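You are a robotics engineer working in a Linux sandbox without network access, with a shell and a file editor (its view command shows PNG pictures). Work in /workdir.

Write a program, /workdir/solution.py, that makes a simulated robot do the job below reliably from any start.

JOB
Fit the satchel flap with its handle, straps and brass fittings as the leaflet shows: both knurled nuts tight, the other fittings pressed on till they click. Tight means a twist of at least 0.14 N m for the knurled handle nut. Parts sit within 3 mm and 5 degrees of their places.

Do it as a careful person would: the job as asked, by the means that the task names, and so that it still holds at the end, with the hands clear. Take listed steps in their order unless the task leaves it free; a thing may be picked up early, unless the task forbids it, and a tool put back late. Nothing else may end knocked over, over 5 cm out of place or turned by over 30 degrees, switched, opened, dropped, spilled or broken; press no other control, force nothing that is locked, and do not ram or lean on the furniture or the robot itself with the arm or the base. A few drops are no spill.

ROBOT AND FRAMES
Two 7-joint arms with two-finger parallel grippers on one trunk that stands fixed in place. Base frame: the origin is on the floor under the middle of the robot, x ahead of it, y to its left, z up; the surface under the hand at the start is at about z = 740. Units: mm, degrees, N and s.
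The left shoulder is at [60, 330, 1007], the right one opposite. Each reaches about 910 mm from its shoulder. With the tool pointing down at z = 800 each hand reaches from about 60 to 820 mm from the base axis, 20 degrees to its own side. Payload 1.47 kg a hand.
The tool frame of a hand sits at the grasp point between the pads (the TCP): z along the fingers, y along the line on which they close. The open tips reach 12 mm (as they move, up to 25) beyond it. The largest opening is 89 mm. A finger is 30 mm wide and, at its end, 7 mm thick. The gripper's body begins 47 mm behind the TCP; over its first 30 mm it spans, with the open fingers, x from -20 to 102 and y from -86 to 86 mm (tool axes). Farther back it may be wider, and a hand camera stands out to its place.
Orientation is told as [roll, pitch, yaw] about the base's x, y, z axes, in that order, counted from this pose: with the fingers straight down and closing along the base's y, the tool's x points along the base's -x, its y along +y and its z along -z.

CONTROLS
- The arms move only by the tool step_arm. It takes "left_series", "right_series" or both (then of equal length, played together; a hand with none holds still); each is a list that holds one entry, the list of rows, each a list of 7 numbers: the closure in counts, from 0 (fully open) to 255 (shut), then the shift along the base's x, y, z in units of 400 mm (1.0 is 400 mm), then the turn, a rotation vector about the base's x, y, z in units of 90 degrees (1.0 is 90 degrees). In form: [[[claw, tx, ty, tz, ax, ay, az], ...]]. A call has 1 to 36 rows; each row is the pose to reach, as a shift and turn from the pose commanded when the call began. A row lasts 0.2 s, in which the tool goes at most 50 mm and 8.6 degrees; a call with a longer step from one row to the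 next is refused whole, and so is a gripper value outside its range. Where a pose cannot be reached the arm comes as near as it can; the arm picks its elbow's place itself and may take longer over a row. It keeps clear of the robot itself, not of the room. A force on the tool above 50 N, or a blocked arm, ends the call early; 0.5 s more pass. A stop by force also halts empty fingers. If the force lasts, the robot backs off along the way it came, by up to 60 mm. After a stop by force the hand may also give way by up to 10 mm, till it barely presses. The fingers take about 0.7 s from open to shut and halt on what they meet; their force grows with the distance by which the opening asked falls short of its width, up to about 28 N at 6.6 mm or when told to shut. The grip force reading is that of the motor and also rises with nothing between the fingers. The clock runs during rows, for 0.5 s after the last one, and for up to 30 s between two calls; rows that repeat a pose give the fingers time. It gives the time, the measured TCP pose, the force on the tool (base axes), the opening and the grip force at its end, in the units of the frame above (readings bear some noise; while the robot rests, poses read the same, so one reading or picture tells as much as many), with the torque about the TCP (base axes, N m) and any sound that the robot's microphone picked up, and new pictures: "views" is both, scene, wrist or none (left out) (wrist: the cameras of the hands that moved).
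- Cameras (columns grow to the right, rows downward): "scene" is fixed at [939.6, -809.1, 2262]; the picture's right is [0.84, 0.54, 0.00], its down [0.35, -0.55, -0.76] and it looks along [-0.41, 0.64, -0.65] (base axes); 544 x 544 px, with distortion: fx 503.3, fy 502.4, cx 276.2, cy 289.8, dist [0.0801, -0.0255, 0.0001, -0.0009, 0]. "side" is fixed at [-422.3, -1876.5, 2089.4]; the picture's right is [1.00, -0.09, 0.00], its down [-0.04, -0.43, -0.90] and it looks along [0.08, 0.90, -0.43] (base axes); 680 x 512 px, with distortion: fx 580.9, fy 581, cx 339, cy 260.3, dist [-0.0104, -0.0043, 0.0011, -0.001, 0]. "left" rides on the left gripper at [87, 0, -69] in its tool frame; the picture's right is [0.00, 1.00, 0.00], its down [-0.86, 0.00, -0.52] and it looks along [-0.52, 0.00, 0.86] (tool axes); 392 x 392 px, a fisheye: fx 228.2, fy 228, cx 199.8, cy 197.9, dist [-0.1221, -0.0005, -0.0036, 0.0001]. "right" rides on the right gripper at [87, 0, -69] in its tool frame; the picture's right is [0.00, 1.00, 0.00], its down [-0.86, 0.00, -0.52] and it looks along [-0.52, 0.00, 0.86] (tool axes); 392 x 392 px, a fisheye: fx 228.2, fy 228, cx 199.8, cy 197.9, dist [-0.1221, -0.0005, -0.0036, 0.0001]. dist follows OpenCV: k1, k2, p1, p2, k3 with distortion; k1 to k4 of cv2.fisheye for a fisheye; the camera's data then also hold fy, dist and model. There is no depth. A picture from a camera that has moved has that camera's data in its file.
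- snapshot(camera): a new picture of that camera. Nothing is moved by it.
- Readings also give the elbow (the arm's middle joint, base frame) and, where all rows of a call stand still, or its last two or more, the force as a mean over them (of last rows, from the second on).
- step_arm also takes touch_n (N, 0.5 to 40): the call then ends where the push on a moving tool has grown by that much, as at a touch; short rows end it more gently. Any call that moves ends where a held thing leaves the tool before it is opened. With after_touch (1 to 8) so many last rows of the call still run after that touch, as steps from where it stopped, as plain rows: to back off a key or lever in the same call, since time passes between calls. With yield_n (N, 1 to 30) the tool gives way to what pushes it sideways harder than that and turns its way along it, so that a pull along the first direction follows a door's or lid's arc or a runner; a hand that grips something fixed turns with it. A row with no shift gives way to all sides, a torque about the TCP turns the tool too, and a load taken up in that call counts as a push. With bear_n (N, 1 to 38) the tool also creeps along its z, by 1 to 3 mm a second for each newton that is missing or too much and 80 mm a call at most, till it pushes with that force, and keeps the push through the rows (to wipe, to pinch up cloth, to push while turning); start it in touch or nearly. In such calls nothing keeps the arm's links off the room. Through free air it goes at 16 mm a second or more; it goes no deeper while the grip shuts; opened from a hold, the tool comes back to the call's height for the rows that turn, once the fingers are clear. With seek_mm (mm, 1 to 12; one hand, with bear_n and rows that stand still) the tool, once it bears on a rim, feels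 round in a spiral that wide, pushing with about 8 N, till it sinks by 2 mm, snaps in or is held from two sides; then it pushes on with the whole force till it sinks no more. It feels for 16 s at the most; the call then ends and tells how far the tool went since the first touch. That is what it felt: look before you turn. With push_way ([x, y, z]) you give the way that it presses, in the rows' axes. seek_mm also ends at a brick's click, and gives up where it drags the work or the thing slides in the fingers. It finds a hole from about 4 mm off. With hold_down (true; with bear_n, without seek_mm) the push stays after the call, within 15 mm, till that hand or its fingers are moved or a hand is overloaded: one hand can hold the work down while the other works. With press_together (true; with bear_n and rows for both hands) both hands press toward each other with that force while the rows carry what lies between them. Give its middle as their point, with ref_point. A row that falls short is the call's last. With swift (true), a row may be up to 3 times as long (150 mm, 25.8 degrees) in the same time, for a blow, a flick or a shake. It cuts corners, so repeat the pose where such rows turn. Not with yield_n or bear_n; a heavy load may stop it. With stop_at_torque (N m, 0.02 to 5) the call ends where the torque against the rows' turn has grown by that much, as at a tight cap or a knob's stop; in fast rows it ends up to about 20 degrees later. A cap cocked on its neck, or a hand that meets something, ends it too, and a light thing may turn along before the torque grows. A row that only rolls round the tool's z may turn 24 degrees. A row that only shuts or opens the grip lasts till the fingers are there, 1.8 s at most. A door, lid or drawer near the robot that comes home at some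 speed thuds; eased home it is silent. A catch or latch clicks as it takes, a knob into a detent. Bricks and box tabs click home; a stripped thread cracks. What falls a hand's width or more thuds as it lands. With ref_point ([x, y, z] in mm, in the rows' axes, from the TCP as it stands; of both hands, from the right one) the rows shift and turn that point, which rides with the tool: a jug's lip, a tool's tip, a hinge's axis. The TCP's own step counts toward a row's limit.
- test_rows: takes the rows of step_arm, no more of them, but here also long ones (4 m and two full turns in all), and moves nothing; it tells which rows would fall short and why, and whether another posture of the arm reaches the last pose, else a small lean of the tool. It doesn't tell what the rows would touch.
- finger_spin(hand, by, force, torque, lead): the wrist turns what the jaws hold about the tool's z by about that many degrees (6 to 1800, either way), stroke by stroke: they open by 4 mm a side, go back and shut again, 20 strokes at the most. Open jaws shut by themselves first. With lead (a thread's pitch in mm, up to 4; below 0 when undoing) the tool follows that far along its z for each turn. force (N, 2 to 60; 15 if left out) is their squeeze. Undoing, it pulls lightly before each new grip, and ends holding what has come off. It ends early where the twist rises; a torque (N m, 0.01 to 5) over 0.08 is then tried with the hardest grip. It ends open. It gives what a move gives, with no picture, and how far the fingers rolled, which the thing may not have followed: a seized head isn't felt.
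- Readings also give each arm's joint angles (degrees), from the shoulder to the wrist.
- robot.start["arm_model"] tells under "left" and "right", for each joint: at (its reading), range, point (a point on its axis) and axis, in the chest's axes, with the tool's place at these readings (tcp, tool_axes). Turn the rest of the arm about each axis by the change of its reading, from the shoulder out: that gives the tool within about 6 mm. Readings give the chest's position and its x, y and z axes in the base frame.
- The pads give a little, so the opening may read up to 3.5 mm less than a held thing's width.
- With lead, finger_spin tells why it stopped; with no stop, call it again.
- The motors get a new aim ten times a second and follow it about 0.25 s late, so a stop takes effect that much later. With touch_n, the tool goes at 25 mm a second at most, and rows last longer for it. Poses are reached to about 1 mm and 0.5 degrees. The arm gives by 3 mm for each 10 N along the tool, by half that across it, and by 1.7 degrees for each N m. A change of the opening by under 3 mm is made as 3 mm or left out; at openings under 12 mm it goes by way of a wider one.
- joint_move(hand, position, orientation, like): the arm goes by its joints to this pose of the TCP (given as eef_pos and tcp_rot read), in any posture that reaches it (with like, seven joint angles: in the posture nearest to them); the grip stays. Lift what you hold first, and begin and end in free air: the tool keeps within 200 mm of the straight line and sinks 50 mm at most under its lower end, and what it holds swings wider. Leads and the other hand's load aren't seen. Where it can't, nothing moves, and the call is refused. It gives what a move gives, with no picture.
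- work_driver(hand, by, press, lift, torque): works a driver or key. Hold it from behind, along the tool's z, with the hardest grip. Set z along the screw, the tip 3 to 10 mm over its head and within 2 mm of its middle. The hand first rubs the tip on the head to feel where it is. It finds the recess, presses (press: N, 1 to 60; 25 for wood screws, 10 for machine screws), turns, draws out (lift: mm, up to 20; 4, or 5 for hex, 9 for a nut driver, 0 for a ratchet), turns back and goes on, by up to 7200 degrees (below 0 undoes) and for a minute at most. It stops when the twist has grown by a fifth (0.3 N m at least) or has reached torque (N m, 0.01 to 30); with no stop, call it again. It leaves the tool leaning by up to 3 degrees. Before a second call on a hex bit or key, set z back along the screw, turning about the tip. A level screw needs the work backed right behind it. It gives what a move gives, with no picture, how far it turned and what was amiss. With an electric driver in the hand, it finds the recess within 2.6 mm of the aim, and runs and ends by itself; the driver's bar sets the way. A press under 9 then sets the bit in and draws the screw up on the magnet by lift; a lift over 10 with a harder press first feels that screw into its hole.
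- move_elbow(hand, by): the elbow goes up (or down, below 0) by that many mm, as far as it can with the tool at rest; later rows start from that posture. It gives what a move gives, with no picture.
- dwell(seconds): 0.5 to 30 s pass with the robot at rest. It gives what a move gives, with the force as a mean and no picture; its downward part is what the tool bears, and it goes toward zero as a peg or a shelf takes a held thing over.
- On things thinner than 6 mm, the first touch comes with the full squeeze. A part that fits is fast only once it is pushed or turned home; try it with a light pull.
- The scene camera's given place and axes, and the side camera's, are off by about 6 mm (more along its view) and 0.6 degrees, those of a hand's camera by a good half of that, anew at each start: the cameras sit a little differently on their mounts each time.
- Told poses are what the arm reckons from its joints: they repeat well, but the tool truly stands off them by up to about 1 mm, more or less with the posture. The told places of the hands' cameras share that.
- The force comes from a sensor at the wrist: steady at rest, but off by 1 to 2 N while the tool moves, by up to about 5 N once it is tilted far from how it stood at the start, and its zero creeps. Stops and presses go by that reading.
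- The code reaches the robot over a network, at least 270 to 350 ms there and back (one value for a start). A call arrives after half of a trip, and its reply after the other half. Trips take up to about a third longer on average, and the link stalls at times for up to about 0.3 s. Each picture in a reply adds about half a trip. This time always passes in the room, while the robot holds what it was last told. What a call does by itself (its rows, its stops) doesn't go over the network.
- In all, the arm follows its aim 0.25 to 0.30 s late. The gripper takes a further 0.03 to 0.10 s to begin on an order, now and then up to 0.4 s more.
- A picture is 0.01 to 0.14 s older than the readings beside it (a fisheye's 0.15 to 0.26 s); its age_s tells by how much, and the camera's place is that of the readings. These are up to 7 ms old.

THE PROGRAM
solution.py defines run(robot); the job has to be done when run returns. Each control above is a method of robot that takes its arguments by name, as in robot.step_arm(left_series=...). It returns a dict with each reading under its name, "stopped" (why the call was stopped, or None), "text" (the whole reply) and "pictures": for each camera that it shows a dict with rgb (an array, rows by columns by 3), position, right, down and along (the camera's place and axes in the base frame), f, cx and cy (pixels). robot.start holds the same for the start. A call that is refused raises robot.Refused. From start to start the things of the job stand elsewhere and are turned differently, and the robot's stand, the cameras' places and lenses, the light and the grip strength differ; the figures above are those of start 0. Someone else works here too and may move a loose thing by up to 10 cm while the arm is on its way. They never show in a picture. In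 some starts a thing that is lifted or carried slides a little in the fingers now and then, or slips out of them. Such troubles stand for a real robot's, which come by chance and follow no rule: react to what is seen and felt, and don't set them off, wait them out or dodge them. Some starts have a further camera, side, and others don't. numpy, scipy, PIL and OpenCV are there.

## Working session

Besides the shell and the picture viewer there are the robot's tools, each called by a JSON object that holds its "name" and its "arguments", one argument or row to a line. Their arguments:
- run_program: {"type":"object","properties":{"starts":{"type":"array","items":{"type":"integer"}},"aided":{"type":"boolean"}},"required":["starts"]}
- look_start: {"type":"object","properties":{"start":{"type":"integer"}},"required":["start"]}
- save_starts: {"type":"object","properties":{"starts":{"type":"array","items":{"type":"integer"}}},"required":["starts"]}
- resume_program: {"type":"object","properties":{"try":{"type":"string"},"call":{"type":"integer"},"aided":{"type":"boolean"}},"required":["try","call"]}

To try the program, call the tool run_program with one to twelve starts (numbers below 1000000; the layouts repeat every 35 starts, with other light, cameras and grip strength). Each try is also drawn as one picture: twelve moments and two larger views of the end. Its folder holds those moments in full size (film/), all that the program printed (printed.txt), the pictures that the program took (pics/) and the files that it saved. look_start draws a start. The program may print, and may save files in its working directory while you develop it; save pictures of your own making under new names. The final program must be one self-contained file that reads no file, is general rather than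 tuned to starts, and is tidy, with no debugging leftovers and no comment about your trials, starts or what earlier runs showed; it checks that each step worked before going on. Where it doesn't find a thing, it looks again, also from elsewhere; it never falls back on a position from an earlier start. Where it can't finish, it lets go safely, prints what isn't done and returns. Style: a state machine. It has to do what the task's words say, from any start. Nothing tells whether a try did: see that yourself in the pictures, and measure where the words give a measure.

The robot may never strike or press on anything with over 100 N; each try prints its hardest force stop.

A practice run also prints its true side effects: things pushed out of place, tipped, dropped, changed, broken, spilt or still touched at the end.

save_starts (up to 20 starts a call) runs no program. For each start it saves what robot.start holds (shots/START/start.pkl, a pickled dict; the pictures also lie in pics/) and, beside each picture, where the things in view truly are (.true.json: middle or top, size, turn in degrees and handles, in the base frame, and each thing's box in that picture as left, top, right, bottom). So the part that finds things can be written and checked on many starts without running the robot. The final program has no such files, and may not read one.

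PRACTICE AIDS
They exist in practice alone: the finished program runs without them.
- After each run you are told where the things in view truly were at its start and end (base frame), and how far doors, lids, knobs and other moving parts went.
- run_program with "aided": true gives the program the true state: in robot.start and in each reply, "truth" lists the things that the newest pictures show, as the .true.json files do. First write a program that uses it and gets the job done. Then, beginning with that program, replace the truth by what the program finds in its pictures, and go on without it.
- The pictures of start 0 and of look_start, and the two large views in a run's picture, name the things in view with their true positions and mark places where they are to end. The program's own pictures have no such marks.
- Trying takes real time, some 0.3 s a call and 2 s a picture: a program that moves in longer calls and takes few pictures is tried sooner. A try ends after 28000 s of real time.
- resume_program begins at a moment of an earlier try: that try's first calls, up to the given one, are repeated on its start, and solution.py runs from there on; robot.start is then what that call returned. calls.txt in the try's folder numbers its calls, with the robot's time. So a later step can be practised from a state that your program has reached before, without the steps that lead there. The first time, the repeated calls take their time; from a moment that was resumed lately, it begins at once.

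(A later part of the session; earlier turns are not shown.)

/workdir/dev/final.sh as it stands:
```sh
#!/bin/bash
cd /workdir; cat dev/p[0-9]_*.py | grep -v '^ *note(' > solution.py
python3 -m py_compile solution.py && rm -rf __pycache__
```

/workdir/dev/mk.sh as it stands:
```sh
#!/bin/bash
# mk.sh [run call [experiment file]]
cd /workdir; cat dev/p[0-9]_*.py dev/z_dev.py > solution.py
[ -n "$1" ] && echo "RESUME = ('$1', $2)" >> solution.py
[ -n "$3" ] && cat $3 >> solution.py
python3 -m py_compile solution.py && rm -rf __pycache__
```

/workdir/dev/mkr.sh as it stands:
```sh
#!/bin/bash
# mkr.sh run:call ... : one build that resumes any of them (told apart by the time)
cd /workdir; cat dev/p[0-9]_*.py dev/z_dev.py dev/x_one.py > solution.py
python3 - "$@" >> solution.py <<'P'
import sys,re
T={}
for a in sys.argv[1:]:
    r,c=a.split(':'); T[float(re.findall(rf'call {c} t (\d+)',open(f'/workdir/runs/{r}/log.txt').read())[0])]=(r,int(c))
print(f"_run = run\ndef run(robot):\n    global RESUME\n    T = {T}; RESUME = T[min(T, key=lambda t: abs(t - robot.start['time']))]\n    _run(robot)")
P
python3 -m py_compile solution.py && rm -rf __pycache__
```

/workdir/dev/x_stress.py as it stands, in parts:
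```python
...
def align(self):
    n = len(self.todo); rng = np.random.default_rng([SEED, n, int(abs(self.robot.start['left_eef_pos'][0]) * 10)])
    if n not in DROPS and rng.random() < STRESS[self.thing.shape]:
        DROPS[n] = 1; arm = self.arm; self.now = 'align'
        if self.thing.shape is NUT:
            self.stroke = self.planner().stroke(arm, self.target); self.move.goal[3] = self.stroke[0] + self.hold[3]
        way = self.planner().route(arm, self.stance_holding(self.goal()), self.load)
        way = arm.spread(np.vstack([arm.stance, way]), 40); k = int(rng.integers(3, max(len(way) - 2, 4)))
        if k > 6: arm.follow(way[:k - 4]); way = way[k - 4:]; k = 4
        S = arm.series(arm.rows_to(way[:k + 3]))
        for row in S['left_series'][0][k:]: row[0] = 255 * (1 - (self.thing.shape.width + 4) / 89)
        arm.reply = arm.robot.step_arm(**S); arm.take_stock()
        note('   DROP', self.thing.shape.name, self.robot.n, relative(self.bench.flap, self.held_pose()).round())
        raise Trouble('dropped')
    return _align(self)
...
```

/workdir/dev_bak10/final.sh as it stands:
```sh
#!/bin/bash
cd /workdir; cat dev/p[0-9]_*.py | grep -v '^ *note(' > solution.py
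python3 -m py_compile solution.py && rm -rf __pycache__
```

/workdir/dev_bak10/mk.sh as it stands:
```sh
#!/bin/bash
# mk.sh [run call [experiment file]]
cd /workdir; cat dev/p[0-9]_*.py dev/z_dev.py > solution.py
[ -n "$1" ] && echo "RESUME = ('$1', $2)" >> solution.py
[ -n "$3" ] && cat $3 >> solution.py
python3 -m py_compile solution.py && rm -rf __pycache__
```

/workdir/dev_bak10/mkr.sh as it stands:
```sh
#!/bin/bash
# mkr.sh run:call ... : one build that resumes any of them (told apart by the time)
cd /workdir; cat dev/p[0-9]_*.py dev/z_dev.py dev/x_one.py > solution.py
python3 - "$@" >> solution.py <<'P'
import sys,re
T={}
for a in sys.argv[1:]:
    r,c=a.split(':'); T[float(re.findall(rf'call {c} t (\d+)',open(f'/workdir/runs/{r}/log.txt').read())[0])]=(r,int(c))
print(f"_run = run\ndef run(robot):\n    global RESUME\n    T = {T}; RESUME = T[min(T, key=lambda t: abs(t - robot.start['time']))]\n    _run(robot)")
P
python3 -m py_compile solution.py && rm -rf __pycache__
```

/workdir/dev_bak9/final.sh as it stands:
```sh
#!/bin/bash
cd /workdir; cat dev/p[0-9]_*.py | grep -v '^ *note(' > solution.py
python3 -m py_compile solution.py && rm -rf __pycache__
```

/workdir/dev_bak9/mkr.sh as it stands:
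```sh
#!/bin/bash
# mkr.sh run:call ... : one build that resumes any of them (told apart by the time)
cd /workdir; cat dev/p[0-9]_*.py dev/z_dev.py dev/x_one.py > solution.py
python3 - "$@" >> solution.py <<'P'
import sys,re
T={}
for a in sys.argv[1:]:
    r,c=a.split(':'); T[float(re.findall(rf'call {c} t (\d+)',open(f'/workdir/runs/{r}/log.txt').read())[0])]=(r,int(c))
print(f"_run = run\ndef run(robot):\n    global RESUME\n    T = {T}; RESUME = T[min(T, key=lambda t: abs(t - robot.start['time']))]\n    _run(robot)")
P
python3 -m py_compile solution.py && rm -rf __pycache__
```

```bash
cd /workdir; dev/mkr.sh 065_start3013:28; cat dev/x_one.py; sed -n 20,60p runs/065_start3013/log.txt
```

```text
_choose = Job.choose; FIRST = []
def choose(self):
    FIRST.append(len(self.todo))
    if len(self.todo) < START_TODO: self.todo = []; return State.END
    return _choose(self)
Job.choose = choose
_restore = restore
def restore(j, *a):
    global START_TODO
    r = _restore(j, *a); START_TODO = len(j.todo); j.setbacks = 1
    return r
  parts bar(622,485,754):0.42 handle(462,350,740):0.46 strap(624,605,754):0.49 strap(623,546,754):0.44 tab(671,-16,754):0.53 tab(674,-77,754):0.47 frame(539,32,740):0.65 lock(812,-71,740):0.48 keeper(697,-142,740):0.56 keeper(550,-143,740):0.55 nut(699,53,740):0.54 nut(486,-160,740):0.47 cap(508,145,740):0.61 cap(640,-182,740):0.50 cap(611,57,740):0.49 cap(470,-85,740):0.48 cap(407,-26,740):0.47 cap(534,-54,740):0.46 [662.6 236.2 740.  266.8] [-1.03  4.42  5.21  0.14  0.03  0.2 ]
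CHOOSE call 20 t 60 real 411 
APPROACH call 20 t 60 real 411 handle bar
  view 14
  seen 
  move 1 left 0.0 0.0 0.0 0.0 0.0 0.0  [733. 232. 745. 267.] [622.  484.6 754.   -0.2] J [ -2.  30. -16.]
PICK call 24 t 101 real 447 handle bar
  grip 28.1 [ 0.1  0.3 -0.5  0.2  0.1 -0.2]
ALIGN call 26 t 106 real 455 handle bar
   ! 28 ['stopped in row 10 (left hand): the held thing left the tool; the commanded pose is now the measured one']
   TROUBLE Trouble('the part slipped out of the fingers')
RECOVER call 28 t 111 real 465 handle bar
SEARCH call 31 t 115 real 471 handle bar
  view 15
  seen [(0, [532.0, 485.0, 740.0, -0.0], np.float64(0.43)), (0, [577.0, 485.0, 754.0, -0.0], np.float64(0.23))]
APPROACH call 33 t 118 real 481 handle bar
  view 16
  seen [(0, [532.0, 484.0, 740.0, -1.0], np.float64(0.28)), (0, [535.0, 484.0, 740.0, -1.0], np.float64(0.26)), (0, [579.0, 485.0, 754.0, -0.0], np.float64(0.31))]
  view 17
  seen [(0, [582.0, 485.0, 754.0, -0.0], np.float64(0.23)), (0, [532.0, 485.0, 740.0, -1.0], np.float64(0.33))]
  view 18
  seen [(0, [532.0, 484.0, 740.0, -1.0], np.float64(0.27)), (0, [536.0, 484.0, 740.0, -1.0], np.float64(0.26)), (0, [579.0, 485.0, 754.0, -0.0], np.float64(0.3))]
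  view 19
  seen [(0, [582.0, 485.0, 754.0, -0.0], np.float64(0.23)), (0, [531.0, 485.0, 740.0, -1.0], np.float64(0.33))]
   TROUBLE Trouble('the handle bar does not stay where it is seen')
RECOVER call 41 t 147 real 535 handle bar
SEARCH call 43 t 153 real 542 handle bar
  view 20
  seen [(0, [532.0, 483.0, 740.0, -1.0], np.float64(0.41)), (0, [532.0, 483.0, 740.0, 179.0], np.float64(0.4)), (0, [576.0, 485.0, 754.0, 179.0], np.float64(0.22))]
APPROACH call 45 t 156 real 549 handle bar
  view 21
  seen [(0, [532.0, 485.0, 740.0, -1.0], np.float64(0.28)), (0, [534.0, 485.0, 740.0, 179.0], np.float64(0.28)), (0, [579.0, 485.0, 754.0, -0.0], np.float64(0.29))]
  view 22
  seen [(0, [581.0, 485.0, 754.0, -0.0], np.float64(0.23)), (0, [531.0, 484.0, 740.0, -1.0], np.float64(0.33)), (0, [555.0, 485.0, 754.0, -0.0], np.float64(0.3))]
  view 23
  seen [(0, [532.0, 484.0, 740.0, -1.0], np.float64(0.28)), (0, [536.0, 484.0, 740.0, -1.0], np.float64(0.25)), (0, [578.0, 485.0, 754.0, -0.0], np.float64(0.3))]
  view 24
  seen [(0, [581.0, 485.0, 754.0, -0.0], np.float64(0.23)), (0, [532.0, 484.0, 740.0, 179.0], np.float64(0.33)), (0, [581.0, 485.0, 754.0, -0.0], np.float64(0.23))]
   TROUBLE Trouble('the handle bar does not stay where it is seen')
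RECOVER call 53 t 180 real 597 handle bar
SEARCH call 55 t 186 real 604 handle bar
```

{"name": "resume_program", "arguments": {
  "try": "065_start3013",
  "call": 28
}}

```text
start 3013: the program ran to its end; ended at 175 s after 29 calls; force stops 0; side effects: none; picture: runs/066_start3013/film.png
truly, at the start (base frame, mm): satchel flap middle [662.0, 236.0, 753.0], turned -93.0 degrees; handle bar middle [622.0, 484.0, 756.0], turned 0.0 degrees; pointed strap middle [623.0, 544.0, 756.0], turned -90.0 degrees; pointed strap middle [623.0, 604.0, 756.0], turned -90.0 degrees; ring tab middle [669.0, -17.0, 758.0], turned 3.0 degrees; ring tab middle [672.0, -77.0, 758.0], turned 3.0 degrees; rolled handle middle [462.0, 349.0, 765.0], turned 63.0 degrees; knurled handle nut middle [698.0, 52.0, 748.0], turned 127.0 degrees; strap keeper middle [695.0, -142.0, 744.0], turned 132.0 degrees; knurled handle nut middle [485.0, -160.0, 748.0], turned -30.0 degrees; strap keeper middle [549.0, -143.0, 744.0], turned 63.0 degrees; rivet cap middle [639.0, -183.0, 745.0], turned -155.0 degrees; rivet cap middle [507.0, 145.0, 745.0], turned 8.0 degrees; rivet cap middle [533.0, -55.0, 745.0], turned 157.0 degrees; rivet cap middle [470.0, -86.0, 745.0], turned -42.0 degrees; rivet cap middle [407.0, -27.0, 745.0], turned 102.0 degrees
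truly, at the end (base frame, mm): satchel flap middle [662.0, 236.0, 753.0], turned -93.0 degrees; handle bar middle [732.0, 232.0, 747.0], turned -93.0 degrees; pointed strap middle [623.0, 544.0, 756.0], turned -90.0 degrees; pointed strap middle [623.0, 604.0, 756.0], turned -90.0 degrees; ring tab middle [669.0, -17.0, 758.0], turned 3.0 degrees; ring tab middle [672.0, -77.0, 758.0], turned 3.0 degrees; rolled handle middle [462.0, 349.0, 765.0], turned 63.0 degrees; knurled handle nut middle [698.0, 52.0, 748.0], turned 127.0 degrees; strap keeper middle [695.0, -142.0, 744.0], turned 132.0 degrees; knurled handle nut middle [485.0, -160.0, 748.0], turned -30.0 degrees; strap keeper middle [549.0, -143.0, 744.0], turned 63.0 degrees; rivet cap middle [639.0, -183.0, 745.0], turned -155.0 degrees; rivet cap middle [609.0, 56.0, 745.0], turned -134.0 degrees; rivet cap middle [507.0, 145.0, 745.0], turned 8.0 degrees; oval turn lock middle [811.0, -72.0, 749.0], turned 61.0 degrees; name card frame middle [538.0, 32.0, 744.0], turned -82.0 degrees
```

```bash
cd /workdir; cat dev/z_dev.py; cat > dev/x_barstress.py <<'E'
E
sed -e 's/^STRESS = .*/STRESS = {BAR: 1.0}; SEED = 7/' -e 's/j.todo = PLACES\[:3\].*/j.todo = PLACES[:1]/' dev/x_stress.py > dev/x_barstress.py; sed -i 's/k = int(rng.integers(3, max(len(way) - 2, 4)))/k = int(rng.integers(2, max(min(len(way) - 2, 7), 4)))/' dev/x_barstress.py; cat dev/x_barstress.py; dev/mk.sh none 0 dev/x_barstress.py
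```

```text
import pickle, time, os, glob, zlib, io, traceback
np.set_printoptions(suppress=True, linewidth=200)
LOG = open('log.txt', 'w'); KEEP = []; JOB = [None]; T0 = time.time(); CHARTS = {}
SHAPES = {(s.name, s.tip): s for s in LARGEST_FIRST + TIPPED + (FLAP, LEAFLET)}
def note(*a): print(*a, file=LOG, flush=True)
_view = Arm.view
def view(self):
    v = _view(self); j = JOB[0]
    k = dict(pic=self.reply['pictures'][self.hand], tcp=self.read('eef_pos'), axes=self.axes, opening=self.opening, mount=self.mount.copy(), balance=self.balance,
             state=j.now, hand=self.hand, truth=self.reply.get('truth'), hold=None if j.hold is None else j.hold.copy(), flap=j.bench and j.bench.flap.copy(),
             thing=j.thing and (j.thing.shape.name, j.thing.pose.copy(), j.thing.shape.tip), place=len(PLACES) - len(j.todo), leaflets=j.bench and j.bench.leaflets, call=j.robot.n)
    pickle.dump(k, open('views.pkl', 'ab')); KEEP.append(0); v.index = len(KEEP) - 1
    T = [t for t in k['truth'] or [] if j.thing and t['name'] == j.thing.shape.name and j.now not in ('survey', 'calibrate')]
    c = T and (j.held_pose() if j.hold is not None else j.thing.pose)
    t = T and min(T, key=lambda t: apart(t['centre'], c))
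    if T and apart(t['centre'], c) < (150 if j.thing.shape.upright is not CAP else 25):
        note(f'  view {v.index} true', (np.array(t['centre'][:2]) - c[:2]).round(1), 'z', t['foot_top_z'][0], round(c[2], 1), 'yaw', t['yaw'], round(wrap(c[3]), 1), 'tilt', t['tilt'])
    else: note(f'  view {v.index}')
    return v
Arm.view = view
class Counted:
    def __init__(s, robot): s.r = robot; s.n = 0; s.t = 0
    def __getattr__(s, name):
        f = getattr(s.r, name)
        if name in ('start', 'Refused'): return f
        def g(*a, **k):
            o = f(*a, **k); s.n += 1; s.t = o.get('time', s.t)
            extra = [l for l in o['text'].splitlines() if l.startswith(('heard', 'stopped', 'seek', 'felt')) and 'changed by as much' not in l and 'torque grew' not in l]
            if extra: note('   !', s.n, extra)
            if 'left_joint angles' in o: print(s.n, JOB[0].now, *o['left_joint angles'], *o['right_joint angles'], file=open('joints.txt', 'a'))
            return o
        return g
def fk(q, M):
    R = np.eye(3); t = np.zeros(3); P = []; A = []
    for k in range(7):
        p = np.array(M['point'][k]); a = np.array(M['axis'][k]); P.append(R @ p + t); A.append(R @ a)
        r = turn(a * (q[k] - M['at'][k])); t = R @ (p - r @ p) + t; R = R @ r
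    c = np.array([0, 0, 1007.]); return R @ M['tcp'] + t + c, R @ np.array(M['tool_axes']).T, np.array(P) + c, np.array(A)
_send = Arm.send; MODEL = pickle.load(open('/workdir/shots/18/start.pkl', 'rb'))['arm_model']['left']
def send(self, rows, **o):
    j = JOB[0]
    if self.hand == 'left' and j.bench and np.abs(rows[-1]).max() > 20:
        q = self.read('joint angles'); f = j.bench.flap; worst = (999,)
        for row in rows:
            for it in range(2):
                p, R, P, A = fk(q, MODEL); J = np.vstack([np.cross(A, p - P).T / 1000, A.T])
                e = np.r_[(self.aim + row[:3] - p) / 1000, np.radians(rotvec_of(turn(row[3:]) @ self.aim_axes @ R.T))]
                q = q + np.degrees(J.T @ np.linalg.solve(J @ J.T + 1e-6 * np.eye(6), e))
            c = P[3] + A[3] * 105; d = np.array([c[0] - (f[0] - 550), f[1] + 270 - c[1]])
            worst = min(worst, (round((np.linalg.norm(np.maximum(d, 0)) if d.max() > 0 else d.max()) - 35), q[:3].round().tolist(), p.round().tolist()))
        if worst[0] < 25: note('   GAP', j.robot.n + 1, *worst)
    return _send(self, rows, **o)
Arm.send = send
class Pk(pickle.Pickler):
    def persistent_id(s, o):
        if isinstance(o, Shape): return ('shape', (o.name, o.tip))
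        if isinstance(o, Arm): return ('arm', o.hand)
        if isinstance(o, State): return ('state', o.name)
        if isinstance(o, (Place, Move, Grasp)): return (type(o).__name__, tuple(o))
        if isinstance(o, (Thing, Bench)): return (type(o).__name__, id(o), dict(o.__dict__))
        if isinstance(o, np.ndarray) and o.size > 50000:
            key = zlib.adler32(np.ascontiguousarray(o))
            if key not in CHARTS:
                CHARTS[key] = f'chart{len(CHARTS)}.npz'; np.savez_compressed(CHARTS[key], a=o)
            return ('chart', CHARTS[key])
def snapshot(j, name):
    d = {k: v for k, v in j.__dict__.items() if k not in ('robot', 'views', 'prepare')}
    arms = [{k: v for k, v in a.__dict__.items() if k not in ('robot', 'reply')} for a in (j.left, j.right)]
    b = io.BytesIO(); Pk(b).dump((name, d, arms)); pickle.dump((j.robot.n, b.getvalue()), open('snaps.pkl', 'ab'))
def restore(j, run, call):
    seen = {}
    class Un(pickle.Unpickler):
        def persistent_load(s, p):
            if p[0] == 'shape': return SHAPES[p[1] if isinstance(p[1], tuple) else (p[1], 0)]
            if p[0] == 'arm': return getattr(j, p[1])
            if p[0] == 'state': return State[p[1]]
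            if p[0] == 'chart': return np.load(f'/workdir/runs/{run}/{p[1]}')['a']
            if p[0] in ('Place', 'Move', 'Grasp'): return globals()[p[0]](*p[1])
            o = seen.setdefault(p[1], object.__new__(globals()[p[0]])); o.__dict__.update(p[2]); return o
    f = open(f'/workdir/runs/{run}/snaps.pkl', 'rb'); got = None
    while True:
        try: n, b = pickle.load(f)
        except EOFError: break
        if n == call: got = b
    name, d, arms = Un(io.BytesIO(got)).load(); j.__dict__.update(d)
    for a, v in zip((j.left, j.right), arms): a.__dict__.update(v)
    j.robot.n = call
    return name
def wrap_state(name):
    f = getattr(Job, name)
    def g(self):
        self.now = name; note(f'{name.upper()} call {self.robot.n} t {self.robot.t:.0f} real {time.time()-T0:.0f}', self.thing.shape.name if self.thing else '')
        snapshot(self, name)
        try: r = f(self)
        except Exception as e:
            note('   TROUBLE', repr(e) if isinstance(e, Trouble) else traceback.format_exc()); raise
        if name == 'list_parts': note('  parts', ' '.join(f'{t.shape.name.split()[-1]}({t.pose[0]:.0f},{t.pose[1]:.0f},{t.pose[2]:.0f}):{t.score:.2f}' for t in self.bench.loose), self.bench.flap.round(1), self.left.mount.round(2))
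        if name == 'approach' and self.move and self.thing: note('  move', round(self.move.cost), self.move.arm.hand, *np.round(self.move.grasp), f'ferry{self.move.ferry.pitch} tip{self.thing.shape.tip}' if self.move.ferry else '', self.move.goal.round(), self.thing.pose.round(1), 'J', self.arm.read('joint angles')[:3].round())
        return r
    setattr(Job, name, g)
for s_ in State:
    if s_ is not State.END: wrap_state(s_.name.lower())
def run(robot):
    global white_balance
    resumed = robot.start['time'] > 0.5
    if resumed:
        white_balance = lambda rgb: None
        robot.start['pictures'] = {'left': {'rgb': 0}, 'right': {'rgb': 0}}
    j = JOB[0] = Job(Counted(robot)); j.now = ''
    if resumed:
        robot.start['pictures'] = {}
        first = restore(j, *RESUME)
        if 'experiment' in globals(): return experiment(j)
        j.prepare = lambda: State[first.upper()]
    elif 'experiment' in globals():
        j.prepare(); j.survey(); j.calibrate(); j.list_parts(); snapshot(j, 'choose'); return experiment(j)
    import resource
    j.run()
    note('END', j.robot.n, j.robot.t, round(time.time() - T0), 'todo', len(j.todo), 'cpu', round(time.process_time()), 'MB', resource.getrusage(0).ru_maxrss // 1024)

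STRESS = {BAR: 1.0}; SEED = 7
_align = Job.align; DROPS = {}
def align(self):
    n = len(self.todo); rng = np.random.default_rng([SEED, n, int(abs(self.robot.start['left_eef_pos'][0]) * 10)])
    if n not in DROPS and rng.random() < STRESS[self.thing.shape]:
        DROPS[n] = 1; arm = self.arm; self.now = 'align'
        if self.thing.shape is NUT:
            self.stroke = self.planner().stroke(arm, self.target); self.move.goal[3] = self.stroke[0] + self.hold[3]
        way = self.planner().route(arm, self.stance_holding(self.goal()), self.load)
        way = arm.spread(np.vstack([arm.stance, way]), 40); k = int(rng.integers(2, max(min(len(way) - 2, 7), 4)))
        if k > 6: arm.follow(way[:k - 4]); way = way[k - 4:]; k = 4
        S = arm.series(arm.rows_to(way[:k + 3]))
        for row in S['left_series'][0][k:]: row[0] = 255 * (1 - (self.thing.shape.width + 4) / 89)
        arm.reply = arm.robot.step_arm(**S); arm.take_stock()
        note('   DROP', self.thing.shape.name, self.robot.n, relative(self.bench.flap, self.held_pose()).round())
        raise Trouble('dropped')
    return _align(self)
Job.align = align
```

{"name": "run_program", "arguments": {
  "starts": [13,48,3,40,27,31]
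}}

```text
start 13: the program crashed; ended at 181 s after 60 calls; force stops 0; side effects: bag tab0 is still touched; picture: runs/067_start13/film.png
truly, at the start (base frame, mm): satchel flap middle [641.0, 277.0, 753.0], turned -78.0 degrees; handle bar middle [719.0, 486.0, 756.0], turned 0.0 degrees; pointed strap middle [720.0, 546.0, 756.0], turned -90.0 degrees; pointed strap middle [719.0, 606.0, 756.0], turned -90.0 degrees; ring tab middle [701.0, 64.0, 758.0], turned 5.0 degrees; ring tab middle [706.0, 4.0, 758.0], turned 5.0 degrees; rolled handle middle [433.0, 325.0, 765.0], turned -114.0 degrees; knurled handle nut middle [470.0, -28.0, 748.0], turned -35.0 degrees; strap keeper middle [453.0, 104.0, 744.0], turned -86.0 degrees; knurled handle nut middle [732.0, -73.0, 748.0], turned -151.0 degrees; strap keeper middle [561.0, 53.0, 744.0], turned 177.0 degrees; rivet cap middle [579.0, -40.0, 745.0], turned -75.0 degrees; rivet cap middle [585.0, 88.0, 745.0], turned -96.0 degrees; rivet cap middle [670.0, -207.0, 745.0], turned -60.0 degrees; rivet cap middle [460.0, 159.0, 745.0], turned -60.0 degrees; rivet cap middle [686.0, -68.0, 745.0], turned 153.0 degrees
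truly, at the end (base frame, mm): satchel flap middle [641.0, 277.0, 753.0], turned -78.0 degrees; handle bar middle [710.0, 292.0, 747.0], turned -78.0 degrees; pointed strap middle [720.0, 546.0, 756.0], turned -90.0 degrees; pointed strap middle [720.0, 606.0, 756.0], turned -90.0 degrees; ring tab middle [701.0, 65.0, 759.0], turned 6.0 degrees; ring tab middle [707.0, 4.0, 758.0], turned 5.0 degrees; rolled handle middle [433.0, 325.0, 765.0], turned -114.0 degrees; knurled handle nut middle [470.0, -28.0, 748.0], turned -35.0 degrees; strap keeper middle [453.0, 104.0, 744.0], turned -86.0 degrees; knurled handle nut middle [732.0, -73.0, 748.0], turned -151.0 degrees; strap keeper middle [561.0, 53.0, 744.0], turned 177.0 degrees; rivet cap middle [579.0, -40.0, 745.0], turned -75.0 degrees; rivet cap middle [585.0, 88.0, 745.0], turned -96.0 degrees; rivet cap middle [670.0, -207.0, 745.0], turned -60.0 degrees; rivet cap middle [686.0, -68.0, 745.0], turned 153.0 degrees; rivet cap middle [548.0, -90.0, 745.0], turned 106.0 degrees
align: dropped
Traceback (most recent call last):
  File "solution.py", line 2088, in run
    j.run()
    ~~~~~^^
  File "solution.py", line 1470, in run
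    state = getattr(self, state.name.lower())()
  File "solution.py", line 2096, in align
    if n not in DROPS and rng.random() < STRESS[self.thing.shape]:
                                         ~~~~~~^^^^^^^^^^^^^^^^^^
KeyError: <<run_path>.Shape object at 0x7fc29c774180>

start 48: the program crashed; ended at 295 s after 105 calls; force stops 0; side effects: bag tab0 is still touched; picture: runs/067_start48/film.png
truly, at the start (base frame, mm): satchel flap middle [641.0, 277.0, 753.0], turned -78.0 degrees; handle bar middle [719.0, 486.0, 756.0], turned 0.0 degrees; pointed strap middle [719.0, 546.0, 756.0], turned -90.0 degrees; pointed strap middle [719.0, 606.0, 756.0], turned -90.0 degrees; ring tab middle [701.0, 64.0, 758.0], turned 5.0 degrees; ring tab middle [706.0, 5.0, 758.0], turned 5.0 degrees; rolled handle middle [433.0, 325.0, 765.0], turned -114.0 degrees; knurled handle nut middle [470.0, -28.0, 748.0], turned -35.0 degrees; strap keeper middle [453.0, 104.0, 744.0], turned -86.0 degrees; knurled handle nut middle [732.0, -73.0, 748.0], turned -151.0 degrees; strap keeper middle [561.0, 53.0, 744.0], turned 177.0 degrees; rivet cap middle [579.0, -40.0, 745.0], turned -75.0 degrees; rivet cap middle [460.0, 159.0, 745.0], turned -60.0 degrees; rivet cap middle [548.0, -90.0, 745.0], turned 106.0 degrees; oval turn lock middle [653.0, -127.0, 749.0], turned 133.0 degrees; name card frame middle [513.0, -186.0, 744.0], turned 74.0 degrees
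truly, at the end (base frame, mm): satchel flap middle [641.0, 277.0, 753.0], turned -78.0 degrees; handle bar middle [710.0, 292.0, 747.0], turned -78.0 degrees; pointed strap middle [720.0, 546.0, 756.0], turned -90.0 degrees; pointed strap middle [720.0, 606.0, 756.0], turned -90.0 degrees; ring tab middle [701.0, 64.0, 758.0], turned 6.0 degrees; ring tab middle [706.0, 5.0, 758.0], turned 5.0 degrees; rolled handle middle [433.0, 325.0, 765.0], turned -114.0 degrees; knurled handle nut middle [470.0, -28.0, 748.0], turned -35.0 degrees; strap keeper middle [453.0, 104.0, 744.0], turned -86.0 degrees; knurled handle nut middle [732.0, -73.0, 748.0], turned -151.0 degrees; strap keeper middle [561.0, 53.0, 744.0], turned 177.0 degrees; rivet cap middle [579.0, -40.0, 745.0], turned -75.0 degrees; rivet cap middle [585.0, 88.0, 745.0], turned -96.0 degrees; rivet cap middle [670.0, -206.0, 745.0], turned -60.0 degrees; rivet cap middle [686.0, -67.0, 745.0], turned 153.0 degrees; rivet cap middle [548.0, -90.0, 745.0], turned 106.0 degrees
align: dropped
align: the part slipped out of the fingers
align: the part slipped out of the fingers
Traceback (most recent call last):
  File "solution.py", line 2088, in run
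    j.run()
    ~~~~~^^
  File "solution.py", line 1470, in run
    state = getattr(self, state.name.lower())()
  File "solution.py", line 2096, in align
    if n not in DROPS and rng.random() < STRESS[self.thing.shape]:
                                         ~~~~~~^^^^^^^^^^^^^^^^^^
KeyError: <<run_path>.Shape object at 0x7f6c2d66c180>

start 3: the program crashed; ended at 187 s after 60 calls; force stops 0; side effects: bag tab0 is still touched; picture: runs/067_start3/film.png
truly, at the start (base frame, mm): satchel flap middle [662.0, 236.0, 753.0], turned -93.0 degrees; handle bar middle [622.0, 484.0, 756.0], turned 0.0 degrees; pointed strap middle [623.0, 544.0, 756.0], turned -90.0 degrees; pointed strap middle [623.0, 604.0, 756.0], turned -90.0 degrees; ring tab middle [669.0, -17.0, 758.0], turned 3.0 degrees; ring tab middle [672.0, -77.0, 758.0], turned 3.0 degrees; rolled handle middle [462.0, 349.0, 765.0], turned 63.0 degrees; knurled handle nut middle [698.0, 52.0, 748.0], turned 127.0 degrees; strap keeper middle [695.0, -142.0, 744.0], turned 132.0 degrees; knurled handle nut middle [485.0, -160.0, 748.0], turned -30.0 degrees; strap keeper middle [549.0, -143.0, 744.0], turned 63.0 degrees; rivet cap middle [639.0, -183.0, 745.0], turned -155.0 degrees; rivet cap middle [507.0, 145.0, 745.0], turned 8.0 degrees; rivet cap middle [533.0, -55.0, 745.0], turned 157.0 degrees; rivet cap middle [470.0, -86.0, 745.0], turned -42.0 degrees; rivet cap middle [407.0, -27.0, 745.0], turned 102.0 degrees
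truly, at the end (base frame, mm): satchel flap middle [662.0, 236.0, 753.0], turned -93.0 degrees; handle bar middle [732.0, 232.0, 747.0], turned -93.0 degrees; pointed strap middle [623.0, 545.0, 756.0], turned -90.0 degrees; pointed strap middle [623.0, 605.0, 756.0], turned -90.0 degrees; ring tab middle [669.0, -18.0, 758.0], turned 2.0 degrees; ring tab middle [672.0, -77.0, 758.0], turned 3.0 degrees; rolled handle middle [462.0, 349.0, 765.0], turned 63.0 degrees; knurled handle nut middle [698.0, 52.0, 748.0], turned 127.0 degrees; strap keeper middle [695.0, -142.0, 744.0], turned 132.0 degrees; knurled handle nut middle [485.0, -160.0, 748.0], turned -30.0 degrees; strap keeper middle [549.0, -143.0, 744.0], turned 63.0 degrees; rivet cap middle [639.0, -183.0, 745.0], turned -155.0 degrees; rivet cap middle [609.0, 56.0, 745.0], turned -134.0 degrees; rivet cap middle [507.0, 145.0, 745.0], turned 8.0 degrees; rivet cap middle [533.0, -55.0, 745.0], turned 157.0 degrees; rivet cap middle [407.0, -27.0, 745.0], turned 102.0 degrees
align: dropped
Traceback (most recent call last):
  File "solution.py", line 2088, in run
    j.run()
    ~~~~~^^
  File "solution.py", line 1470, in run
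    state = getattr(self, state.name.lower())()
  File "solution.py", line 2096, in align
    if n not in DROPS and rng.random() < STRESS[self.thing.shape]:
                                         ~~~~~~^^^^^^^^^^^^^^^^^^
KeyError: <<run_path>.Shape object at 0x7facf44a4180>

start 40: the program crashed; ended at 183 s after 58 calls; force stops 0; side effects: bag tab rest is still touched; bag tab0 is still touched; picture: runs/067_start40/film.png
truly, at the start (base frame, mm): satchel flap middle [546.0, 278.0, 753.0], turned -88.0 degrees; handle bar middle [511.0, 534.0, 756.0], turned -11.0 degrees; pointed strap middle [524.0, 592.0, 756.0], turned -101.0 degrees; pointed strap middle [535.0, 651.0, 756.0], turned -101.0 degrees; ring tab middle [611.0, 69.0, 758.0], turned 12.0 degrees; ring tab middle [624.0, 10.0, 758.0], turned 12.0 degrees; rolled handle middle [377.0, 321.0, 765.0], turned 92.0 degrees; knurled handle nut middle [456.0, 14.0, 748.0], turned -108.0 degrees; strap keeper middle [456.0, -135.0, 744.0], turned -7.0 degrees; knurled handle nut middle [431.0, -40.0, 748.0], turned 134.0 degrees; strap keeper middle [515.0, -183.0, 744.0], turned 139.0 degrees; rivet cap middle [324.0, 307.0, 745.0], turned -30.0 degrees; rivet cap middle [390.0, 104.0, 745.0], turned 8.0 degrees; rivet cap middle [391.0, 164.0, 745.0], turned 38.0 degrees; rivet cap middle [511.0, 54.0, 745.0], turned 131.0 degrees; rivet cap middle [486.0, -39.0, 745.0], turned 60.0 degrees
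truly, at the end (base frame, mm): satchel flap middle [546.0, 278.0, 753.0], turned -88.0 degrees; handle bar middle [617.0, 281.0, 747.0], turned -88.0 degrees; pointed strap middle [524.0, 591.0, 756.0], turned -101.0 degrees; pointed strap middle [536.0, 649.0, 756.0], turned -101.0 degrees; ring tab middle [611.0, 68.0, 758.0], turned 12.0 degrees; ring tab middle [624.0, 11.0, 758.0], turned 12.0 degrees; rolled handle middle [377.0, 321.0, 765.0], turned 92.0 degrees; knurled handle nut middle [456.0, 14.0, 748.0], turned -108.0 degrees; strap keeper middle [456.0, -135.0, 744.0], turned -7.0 degrees; knurled handle nut middle [431.0, -40.0, 748.0], turned 134.0 degrees; strap keeper middle [515.0, -183.0, 744.0], turned 139.0 degrees; rivet cap middle [390.0, 104.0, 745.0], turned 8.0 degrees; rivet cap middle [391.0, 164.0, 745.0], turned 38.0 degrees; rivet cap middle [511.0, 54.0, 745.0], turned 131.0 degrees; rivet cap middle [486.0, -39.0, 745.0], turned 60.0 degrees; rivet cap middle [418.0, -86.0, 745.0], turned 8.0 degrees
align: dropped
Traceback (most recent call last):
  File "solution.py", line 2088, in run
    j.run()
    ~~~~~^^
  File "solution.py", line 1470, in run
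    state = getattr(self, state.name.lower())()
  File "solution.py", line 2096, in align
    if n not in DROPS and rng.random() < STRESS[self.thing.shape]:
                                         ~~~~~~^^^^^^^^^^^^^^^^^^
KeyError: <<run_path>.Shape object at 0x7fe188888180>

start 27: the program crashed; ended at 188 s after 61 calls; force stops 0; side effects: bag tab rest is still touched; bag tab0 is still touched; picture: runs/067_start27/film.png
truly, at the start (base frame, mm): satchel flap middle [593.0, 288.0, 753.0], turned -87.0 degrees; handle bar middle [522.0, 534.0, 756.0], turned -18.0 degrees; pointed strap middle [541.0, 591.0, 756.0], turned -108.0 degrees; pointed strap middle [559.0, 648.0, 756.0], turned -108.0 degrees; ring tab middle [649.0, 29.0, 758.0], turned 0.0 degrees; ring tab middle [648.0, -31.0, 758.0], turned 0.0 degrees; rolled handle middle [435.0, 279.0, 765.0], turned -94.0 degrees; knurled handle nut middle [621.0, 109.0, 748.0], turned 161.0 degrees; strap keeper middle [391.0, -175.0, 744.0], turned -9.0 degrees; knurled handle nut middle [621.0, -128.0, 748.0], turned -140.0 degrees; strap keeper middle [441.0, 136.0, 744.0], turned -95.0 degrees; rivet cap middle [430.0, 450.0, 745.0], turned 4.0 degrees; rivet cap middle [389.0, 147.0, 745.0], turned 23.0 degrees; rivet cap middle [362.0, 195.0, 745.0], turned -1.0 degrees; rivet cap middle [563.0, 48.0, 745.0], turned -90.0 degrees; rivet cap middle [452.0, -134.0, 745.0], turned 169.0 degrees
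truly, at the end (base frame, mm): satchel flap middle [593.0, 288.0, 753.0], turned -87.0 degrees; handle bar middle [663.0, 292.0, 747.0], turned -87.0 degrees; pointed strap middle [540.0, 588.0, 756.0], turned -108.0 degrees; pointed strap middle [558.0, 646.0, 756.0], turned -108.0 degrees; ring tab middle [649.0, 29.0, 758.0], turned 0.0 degrees; ring tab middle [648.0, -24.0, 758.0], turned 0.0 degrees; rolled handle middle [435.0, 279.0, 765.0], turned -94.0 degrees; knurled handle nut middle [621.0, 109.0, 748.0], turned 161.0 degrees; strap keeper middle [391.0, -175.0, 744.0], turned -9.0 degrees; knurled handle nut middle [621.0, -128.0, 748.0], turned -140.0 degrees; rivet cap middle [430.0, 450.0, 745.0], turned 4.0 degrees; rivet cap middle [597.0, -83.0, 745.0], turned 109.0 degrees; rivet cap middle [563.0, 48.0, 745.0], turned -90.0 degrees; rivet cap middle [452.0, -134.0, 745.0], turned 169.0 degrees; oval turn lock middle [500.0, -118.0, 749.0], turned -72.0 degrees; name card frame middle [432.0, -15.0, 744.0], turned 107.0 degrees
align: dropped
Traceback (most recent call last):
  File "solution.py", line 2088, in run
    j.run()
    ~~~~~^^
  File "solution.py", line 1470, in run
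    state = getattr(self, state.name.lower())()
  File "solution.py", line 2096, in align
    if n not in DROPS and rng.random() < STRESS[self.thing.shape]:
                                         ~~~~~~^^^^^^^^^^^^^^^^^^
KeyError: <<run_path>.Shape object at 0x7f669366c180>

start 31: the program crashed; ended at 185 s after 61 calls; force stops 0; side effects: bag tab0 is still touched; picture: runs/067_start31/film.png
truly, at the start (base frame, mm): satchel flap middle [651.0, 232.0, 753.0], turned -86.0 degrees; handle bar middle [611.0, 461.0, 756.0], turned 10.0 degrees; pointed strap middle [603.0, 521.0, 756.0], turned -80.0 degrees; pointed strap middle [593.0, 580.0, 756.0], turned -80.0 degrees; ring tab middle [718.0, 22.0, 758.0], turned -12.0 degrees; ring tab middle [706.0, -37.0, 758.0], turned -12.0 degrees; rolled handle middle [425.0, 252.0, 765.0], turned -86.0 degrees; knurled handle nut middle [506.0, 47.0, 748.0], turned 142.0 degrees; strap keeper middle [689.0, -141.0, 744.0], turned -132.0 degrees; knurled handle nut middle [785.0, -66.0, 748.0], turned -174.0 degrees; strap keeper middle [518.0, -34.0, 744.0], turned 60.0 degrees; rivet cap middle [504.0, 107.0, 745.0], turned -122.0 degrees; rivet cap middle [497.0, 188.0, 745.0], turned -161.0 degrees; rivet cap middle [580.0, 0.0, 745.0], turned 2.0 degrees; rivet cap middle [631.0, 44.0, 745.0], turned 10.0 degrees; rivet cap middle [432.0, 86.0, 745.0], turned 155.0 degrees
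truly, at the end (base frame, mm): satchel flap middle [651.0, 232.0, 753.0], turned -86.0 degrees; handle bar middle [721.0, 237.0, 747.0], turned -86.0 degrees; pointed strap middle [603.0, 521.0, 756.0], turned -80.0 degrees; pointed strap middle [593.0, 580.0, 756.0], turned -80.0 degrees; ring tab middle [718.0, 23.0, 758.0], turned -10.0 degrees; ring tab middle [706.0, -37.0, 758.0], turned -12.0 degrees; rolled handle middle [425.0, 252.0, 765.0], turned -86.0 degrees; knurled handle nut middle [506.0, 47.0, 748.0], turned 142.0 degrees; strap keeper middle [689.0, -141.0, 744.0], turned -132.0 degrees; knurled handle nut middle [785.0, -66.0, 748.0], turned -174.0 degrees; strap keeper middle [518.0, -34.0, 744.0], turned 60.0 degrees; rivet cap middle [504.0, 107.0, 745.0], turned -122.0 degrees; rivet cap middle [631.0, 44.0, 745.0], turned 10.0 degrees; rivet cap middle [432.0, 86.0, 745.0], turned 155.0 degrees; rivet cap middle [640.0, -89.0, 745.0], turned 82.0 degrees; oval turn lock middle [663.0, -228.0, 749.0], turned -60.0 degrees
align: dropped
Traceback (most recent call last):
  File "solution.py", line 2088, in run
    j.run()
    ~~~~~^^
  File "solution.py", line 1470, in run
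    state = getattr(self, state.name.lower())()
  File "solution.py", line 2096, in align
    if n not in DROPS and rng.random() < STRESS[self.thing.shape]:
                                         ~~~~~~^^^^^^^^^^^^^^^^^^
KeyError: <<run_path>.Shape object at 0x7f242da04180>
```

```bash
cd /workdir; for s in 27 48; do echo == $s; grep -v '^  parts' runs/067_start$s/log.txt | cut -c1-200 | sed -n '17,200p' | grep -v '^ *view\|^  flap' | head -90; done
```

```text
== 27
  mount [ 1.88  3.11 -4.46 -0.16 -0.13 -0.03] [591.9 287.6 740.  273.6] 682
LIST_PARTS call 20 t 62 real 51 
CHOOSE call 20 t 62 real 283 
APPROACH call 20 t 62 real 283 handle bar
  seen 
  move 1 left 180.0 0.0 0.0 0.0 0.0 0.0  [662. 292. 745. 454.] [521.4 533.6 754.  162.5] J [  6.  19. -31.]
PICK call 23 t 98 real 309 handle bar
  grip 28.0 [ 0.1 -0.  -0.6 -0.  -0.1 -0. ]
   DROP handle bar 26 [-195.  -76.   23. -479.]
RECOVER call 26 t 106 real 317 handle bar
SEARCH call 29 t 111 real 322 handle bar
  seen [(0, [501.0, 529.0, 740.0, 163.0], np.float64(0.29)), (0, [514.0, 528.0, 754.0, 162.0], np.float64(0.4))]
APPROACH call 33 t 122 real 335 handle bar
  seen [(0, [515.0, 528.0, 754.0, -197.0], np.float64(0.48)), (0, [515.0, 528.0, 754.0, 163.0], np.float64(0.48))]
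  move 6 left 180.0 0.0 22.0 0.0 0.0 0.0 ferry0 tip0 [521. 533. 754. 163.] [ 514.7  527.8  754.  -197.5] J [  1.  21. -24.]
PICK call 35 t 128 real 342 handle bar
  grip 28.0 [ 0.4  0.1  1.4  0.1  0.  -0.1]
SET_DOWN call 37 t 135 real 348 handle bar
  down [543.  527.2 769.4 -17.4   0.   -0.1] [ 0.1 -0.3  0.3] 27.6
SEARCH call 42 t 144 real 360 handle bar
  seen 
APPROACH call 44 t 148 real 363 handle bar
  seen 
  move 9 left 180.0 0.0 0.0 0.0 0.0 0.0  [662. 292. 745. 454.] [520.9 533.9 754.  162.3] J [ -2.  18. -23.]
PICK call 46 t 152 real 367 handle bar
  grip 28.0 [ 0.1 -0.1  0.2  0.2  0.1  0.3]
ALIGN call 48 t 157 real 371 handle bar
held handle bar [ 0.16 -0.34  0.    0.02] 0.43
SEAT call 51 t 165 real 382 handle bar
lower [ 0.2 -0.3  0.  -0.1 -0.1  0.3] [-0.3  0.3  2.1] [0.3 0.2]
VERIFY call 54 t 171 real 390 handle bar
verify handle bar [-0.3 -0.2  0.  -0. ] 0.45
CHOOSE call 57 t 176 real 394 handle bar
APPROACH call 57 t 176 real 394 ring tab
  seen [(0, [648.0, 29.0, 754.0, 360.0], np.float64(0.47)), (0, [641.0, 30.0, 740.0, 359.0], np.float64(0.36)), (0, [648.0, 29.0, 754.0, 360.0], np.float64(0.47))]
  move 1 left 0.0 0.0 0.0 0.0 0.0 0.0  [669. 177. 749. 274.] [648.2  29.3 754.  360.2] J [ 38.  44. -15.]
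PICK call 59 t 181 real 400 ring tab
  grip 24.0 [ 0.2  0.1  0.   0.1 -0.   0.1]
== 48
  mount [ 4.77  2.06 -0.17 -0.22  0.25 -0.25] [641.7 277.3 740.  282.3] 484
LIST_PARTS call 20 t 62 real 55 
CHOOSE call 20 t 62 real 286 
APPROACH call 20 t 62 real 287 handle bar
  seen [(0, [719.0, 487.0, 754.0, -0.0], np.float64(0.4)), (0, [701.0, 486.0, 740.0, 180.0], np.float64(0.23)), (0, [719.0, 487.0, 754.0, 180.0], np.float64(0.4))]
  move 1 left 0.0 0.0 0.0 0.0 0.0 0.0  [710. 292. 745. 282.] [718.7 486.5 754.   -0. ] J [ -5.  51. -14.]
PICK call 24 t 104 real 315 handle bar
  grip 28.1 [ 0.3  0.2  0.3 -0.1  0.  -0.1]
   DROP handle bar 27 [-201.   61.   20. -282.]
RECOVER call 27 t 114 real 322 handle bar
SEARCH call 30 t 118 real 325 handle bar
  seen [(0, [713.0, 486.0, 740.0, -0.0], np.float64(0.3)), (0, [719.0, 487.0, 754.0, -0.0], np.float64(0.41))]
APPROACH call 32 t 122 real 332 handle bar
  seen [(0, [719.0, 487.0, 754.0, -0.0], np.float64(0.38)), (0, [719.0, 487.0, 754.0, -0.0], np.float64(0.38))]
  move 4 left 0.0 0.0 0.0 0.0 0.0 0.0 ferry0 tip0 [719. 487. 754.   0.] [718.5 486.7 754.   -0.3] J [ -6.  51. -12.]
PICK call 34 t 128 real 339 handle bar
  grip 27.5 [ 0.5  0.1  1.6 -0.2 -0.  -0.1]
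SET_DOWN call 37 t 136 real 347 handle bar
  down [718.8 487.1 769.5  -0.5  -0.   -0.1] [-0.4 -0.1  0.6] 27.5
SEARCH call 42 t 145 real 362 handle bar
  seen [(0, [718.0, 487.0, 754.0, -1.0], np.float64(0.38)), (0, [712.0, 487.0, 740.0, 179.0], np.float64(0.28)), (0, [718.0, 487.0, 754.0, -1.0], np.float64(0.38))]
APPROACH call 44 t 149 real 368 handle bar
  seen [(0, [719.0, 487.0, 754.0, -1.0], np.float64(0.35)), (0, [699.0, 487.0, 740.0, 179.0], np.float64(0.22)), (0, [719.0, 487.0, 754.0, -1.0], np.float64(0.35))]
  move 5 left 0.0 0.0 0.0 0.0 0.0 0.0  [710. 292. 745. 282.] [718.6 487.5 754.   -0.7] J [ -7.  50. -11.]
PICK call 46 t 154 real 375 handle bar
  grip 28.1 [-0.5 -0.2 -0.4  0.2  0.1  0.1]
ALIGN call 48 t 161 real 380 handle bar
   ! 50 ['stopped in row 14 (left hand): the held thing left the tool; the commanded pose is now the measured one']
   TROUBLE Trouble('the part slipped out of the fingers')
RECOVER call 50 t 165 real 386 handle bar
SEARCH call 53 t 170 real 390 handle bar
  seen 
APPROACH call 55 t 173 real 395 handle bar
  seen [(0, [532.0, 491.0, 740.0, -1.0], np.float64(0.38)), (0, [532.0, 491.0, 740.0, -1.0], np.float64(0.38))]
  move 4 left 0.0 0.0 0.0 0.0 0.0 0.0 ferry0 tip0 [719. 487. 754.   0.] [532.  491.1 740.   -1. ] J [ -5.  17. -15.]
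PICK call 57 t 179 real 401 handle bar
  grip 28.1 [-0.3 -0.4  0.2 -0.2  0.1 -0.2]
SET_DOWN call 59 t 186 real 406 handle bar
  down [719.9 487.  779.7  -0.    0.1  -0.1] [-0.3 -0.1  0.3] 28.1
SEARCH call 64 t 196 real 416 handle bar
  seen [(0, [720.0, 488.0, 754.0, 0.0], np.float64(0.35)), (0, [713.0, 488.0, 740.0, 0.0], np.float64(0.27)), (0, [720.0, 488.0, 754.0, 0.0], np.float64(0.35))]
APPROACH call 66 t 199 real 422 handle bar
  seen [(0, [720.0, 488.0, 754.0, 0.0], np.float64(0.38)), (0, [702.0, 488.0, 740.0, 180.0], np.float64(0.23)), (0, [720.0, 488.0, 754.0, 180.0], np.float64(0.39))]
  move 5 left 0.0 0.0 0.0 0.0 0.0 0.0  [710. 292. 745. 282.] [720.1 487.6 754.    0.1] J [ -8.  50. -10.]
PICK call 68 t 205 real 430 handle bar
  grip 28.1 [-0.3 -0.  -0.3  0.1  0.1 -0. ]
ALIGN call 70 t 212 real 437 handle bar
   ! 72 ['stopped in row 9 (left hand): the held thing left the tool; the commanded pose is now the measured one']
   TROUBLE Trouble('the part slipped out of the fingers')
RECOVER call 72 t 216 real 443 handle bar
SEARCH call 75 t 220 real 447 handle bar
  seen 
APPROACH call 77 t 224 real 452 handle bar
  seen [(0, [628.0, 488.0, 740.0, -0.0], np.float64(0.22)), (0, [628.0, 488.0, 740.0, -0.0], np.float64(0.22))]
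  move 2 left 0.0 0.0 0.0 0.0 0.0 0.0 ferry0 tip0 [719. 487. 754.   0.] [628.4 487.6 740.   -0.2] J [ -7.  32. -10.]
PICK call 79 t 230 real 459 handle bar
  grip 27.5 [ 0.2 -0.   0.5  0.1 -0.   0.1]
SET_DOWN call 81 t 236 real 463 handle bar
  down [719.1 486.8 773.   -0.1  -0.1   0.1] [-0.6 -0.1  0.9] 27.5
SEARCH call 86 t 246 real 474 handle bar
  seen [(0, [720.0, 487.0, 754.0, -0.0], np.float64(0.38)), (0, [724.0, 487.0, 740.0, 180.0], np.float64(0.29)), (0, [720.0, 487.0, 754.0, -0.0], np.float64(0.38))]
APPROACH call 88 t 249 real 479 handle bar
  seen [(0, [720.0, 487.0, 754.0, -0.0], np.float64(0.39)), (0, [702.0, 487.0, 740.0, 180.0], np.float64(0.24)), (0, [720.0, 487.0, 754.0, -0.0], np.float64(0.39))]
  move 3 left 0.0 0.0 0.0 0.0 0.0 0.0  [710. 292. 745. 282.] [720.1 487.  754.   -0.1] J [-9. 50. -7.]
PICK call 90 t 255 real 485 handle bar
  grip 28.1 [ 0.5 -0.2 -0.2 -0.2  0.  -0. ]
ALIGN call 92 t 262 real 491 handle bar
held handle bar [ 0.1   0.24  0.   -0.08] 0.4
SEAT call 95 t 272 real 503 handle bar
lower [ 0.6  0.   0.3 -0.   0.   0.1] [-2.2  0.   3.7] [0.1 0.6]
VERIFY call 98 t 278 real 510 handle bar
verify handle bar [0.6 0.6 0.  0. ] 0.42
CHOOSE call 101 t 283 real 515 handle bar
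APPROACH call 101 t 283 real 515 ring tab
  seen [(0, [702.0, 65.0, 754.0, 5.0], np.float64(0.42)), (0, [694.0, 65.0, 740.0, 5.0], np.float64(0.35)), (0, [702.0, 65.0, 754.0, 5.0], np.float64(0.42))]
  move 0 left 0.0 0.0 0.0 0.0 0.0 0.0  [734. 180. 749. 282.] [701.9  65.  754.    5.4] J [25. 52. -4.]
PICK call 103 t 288 real 521 ring tab
  grip 23.9 [ 0.5  0.2  0.5  0.1  0.  -0. ]
```

```bash
cd /workdir; rm -rf dev_bak11; cp -r dev dev_bak11; dev/final.sh; awk 'length>120' solution.py; cp solution.py dev/final_v3.txt; grep -c . solution.py; grep -n 'note\|open(\|pickle' solution.py
```

```text
1643
```

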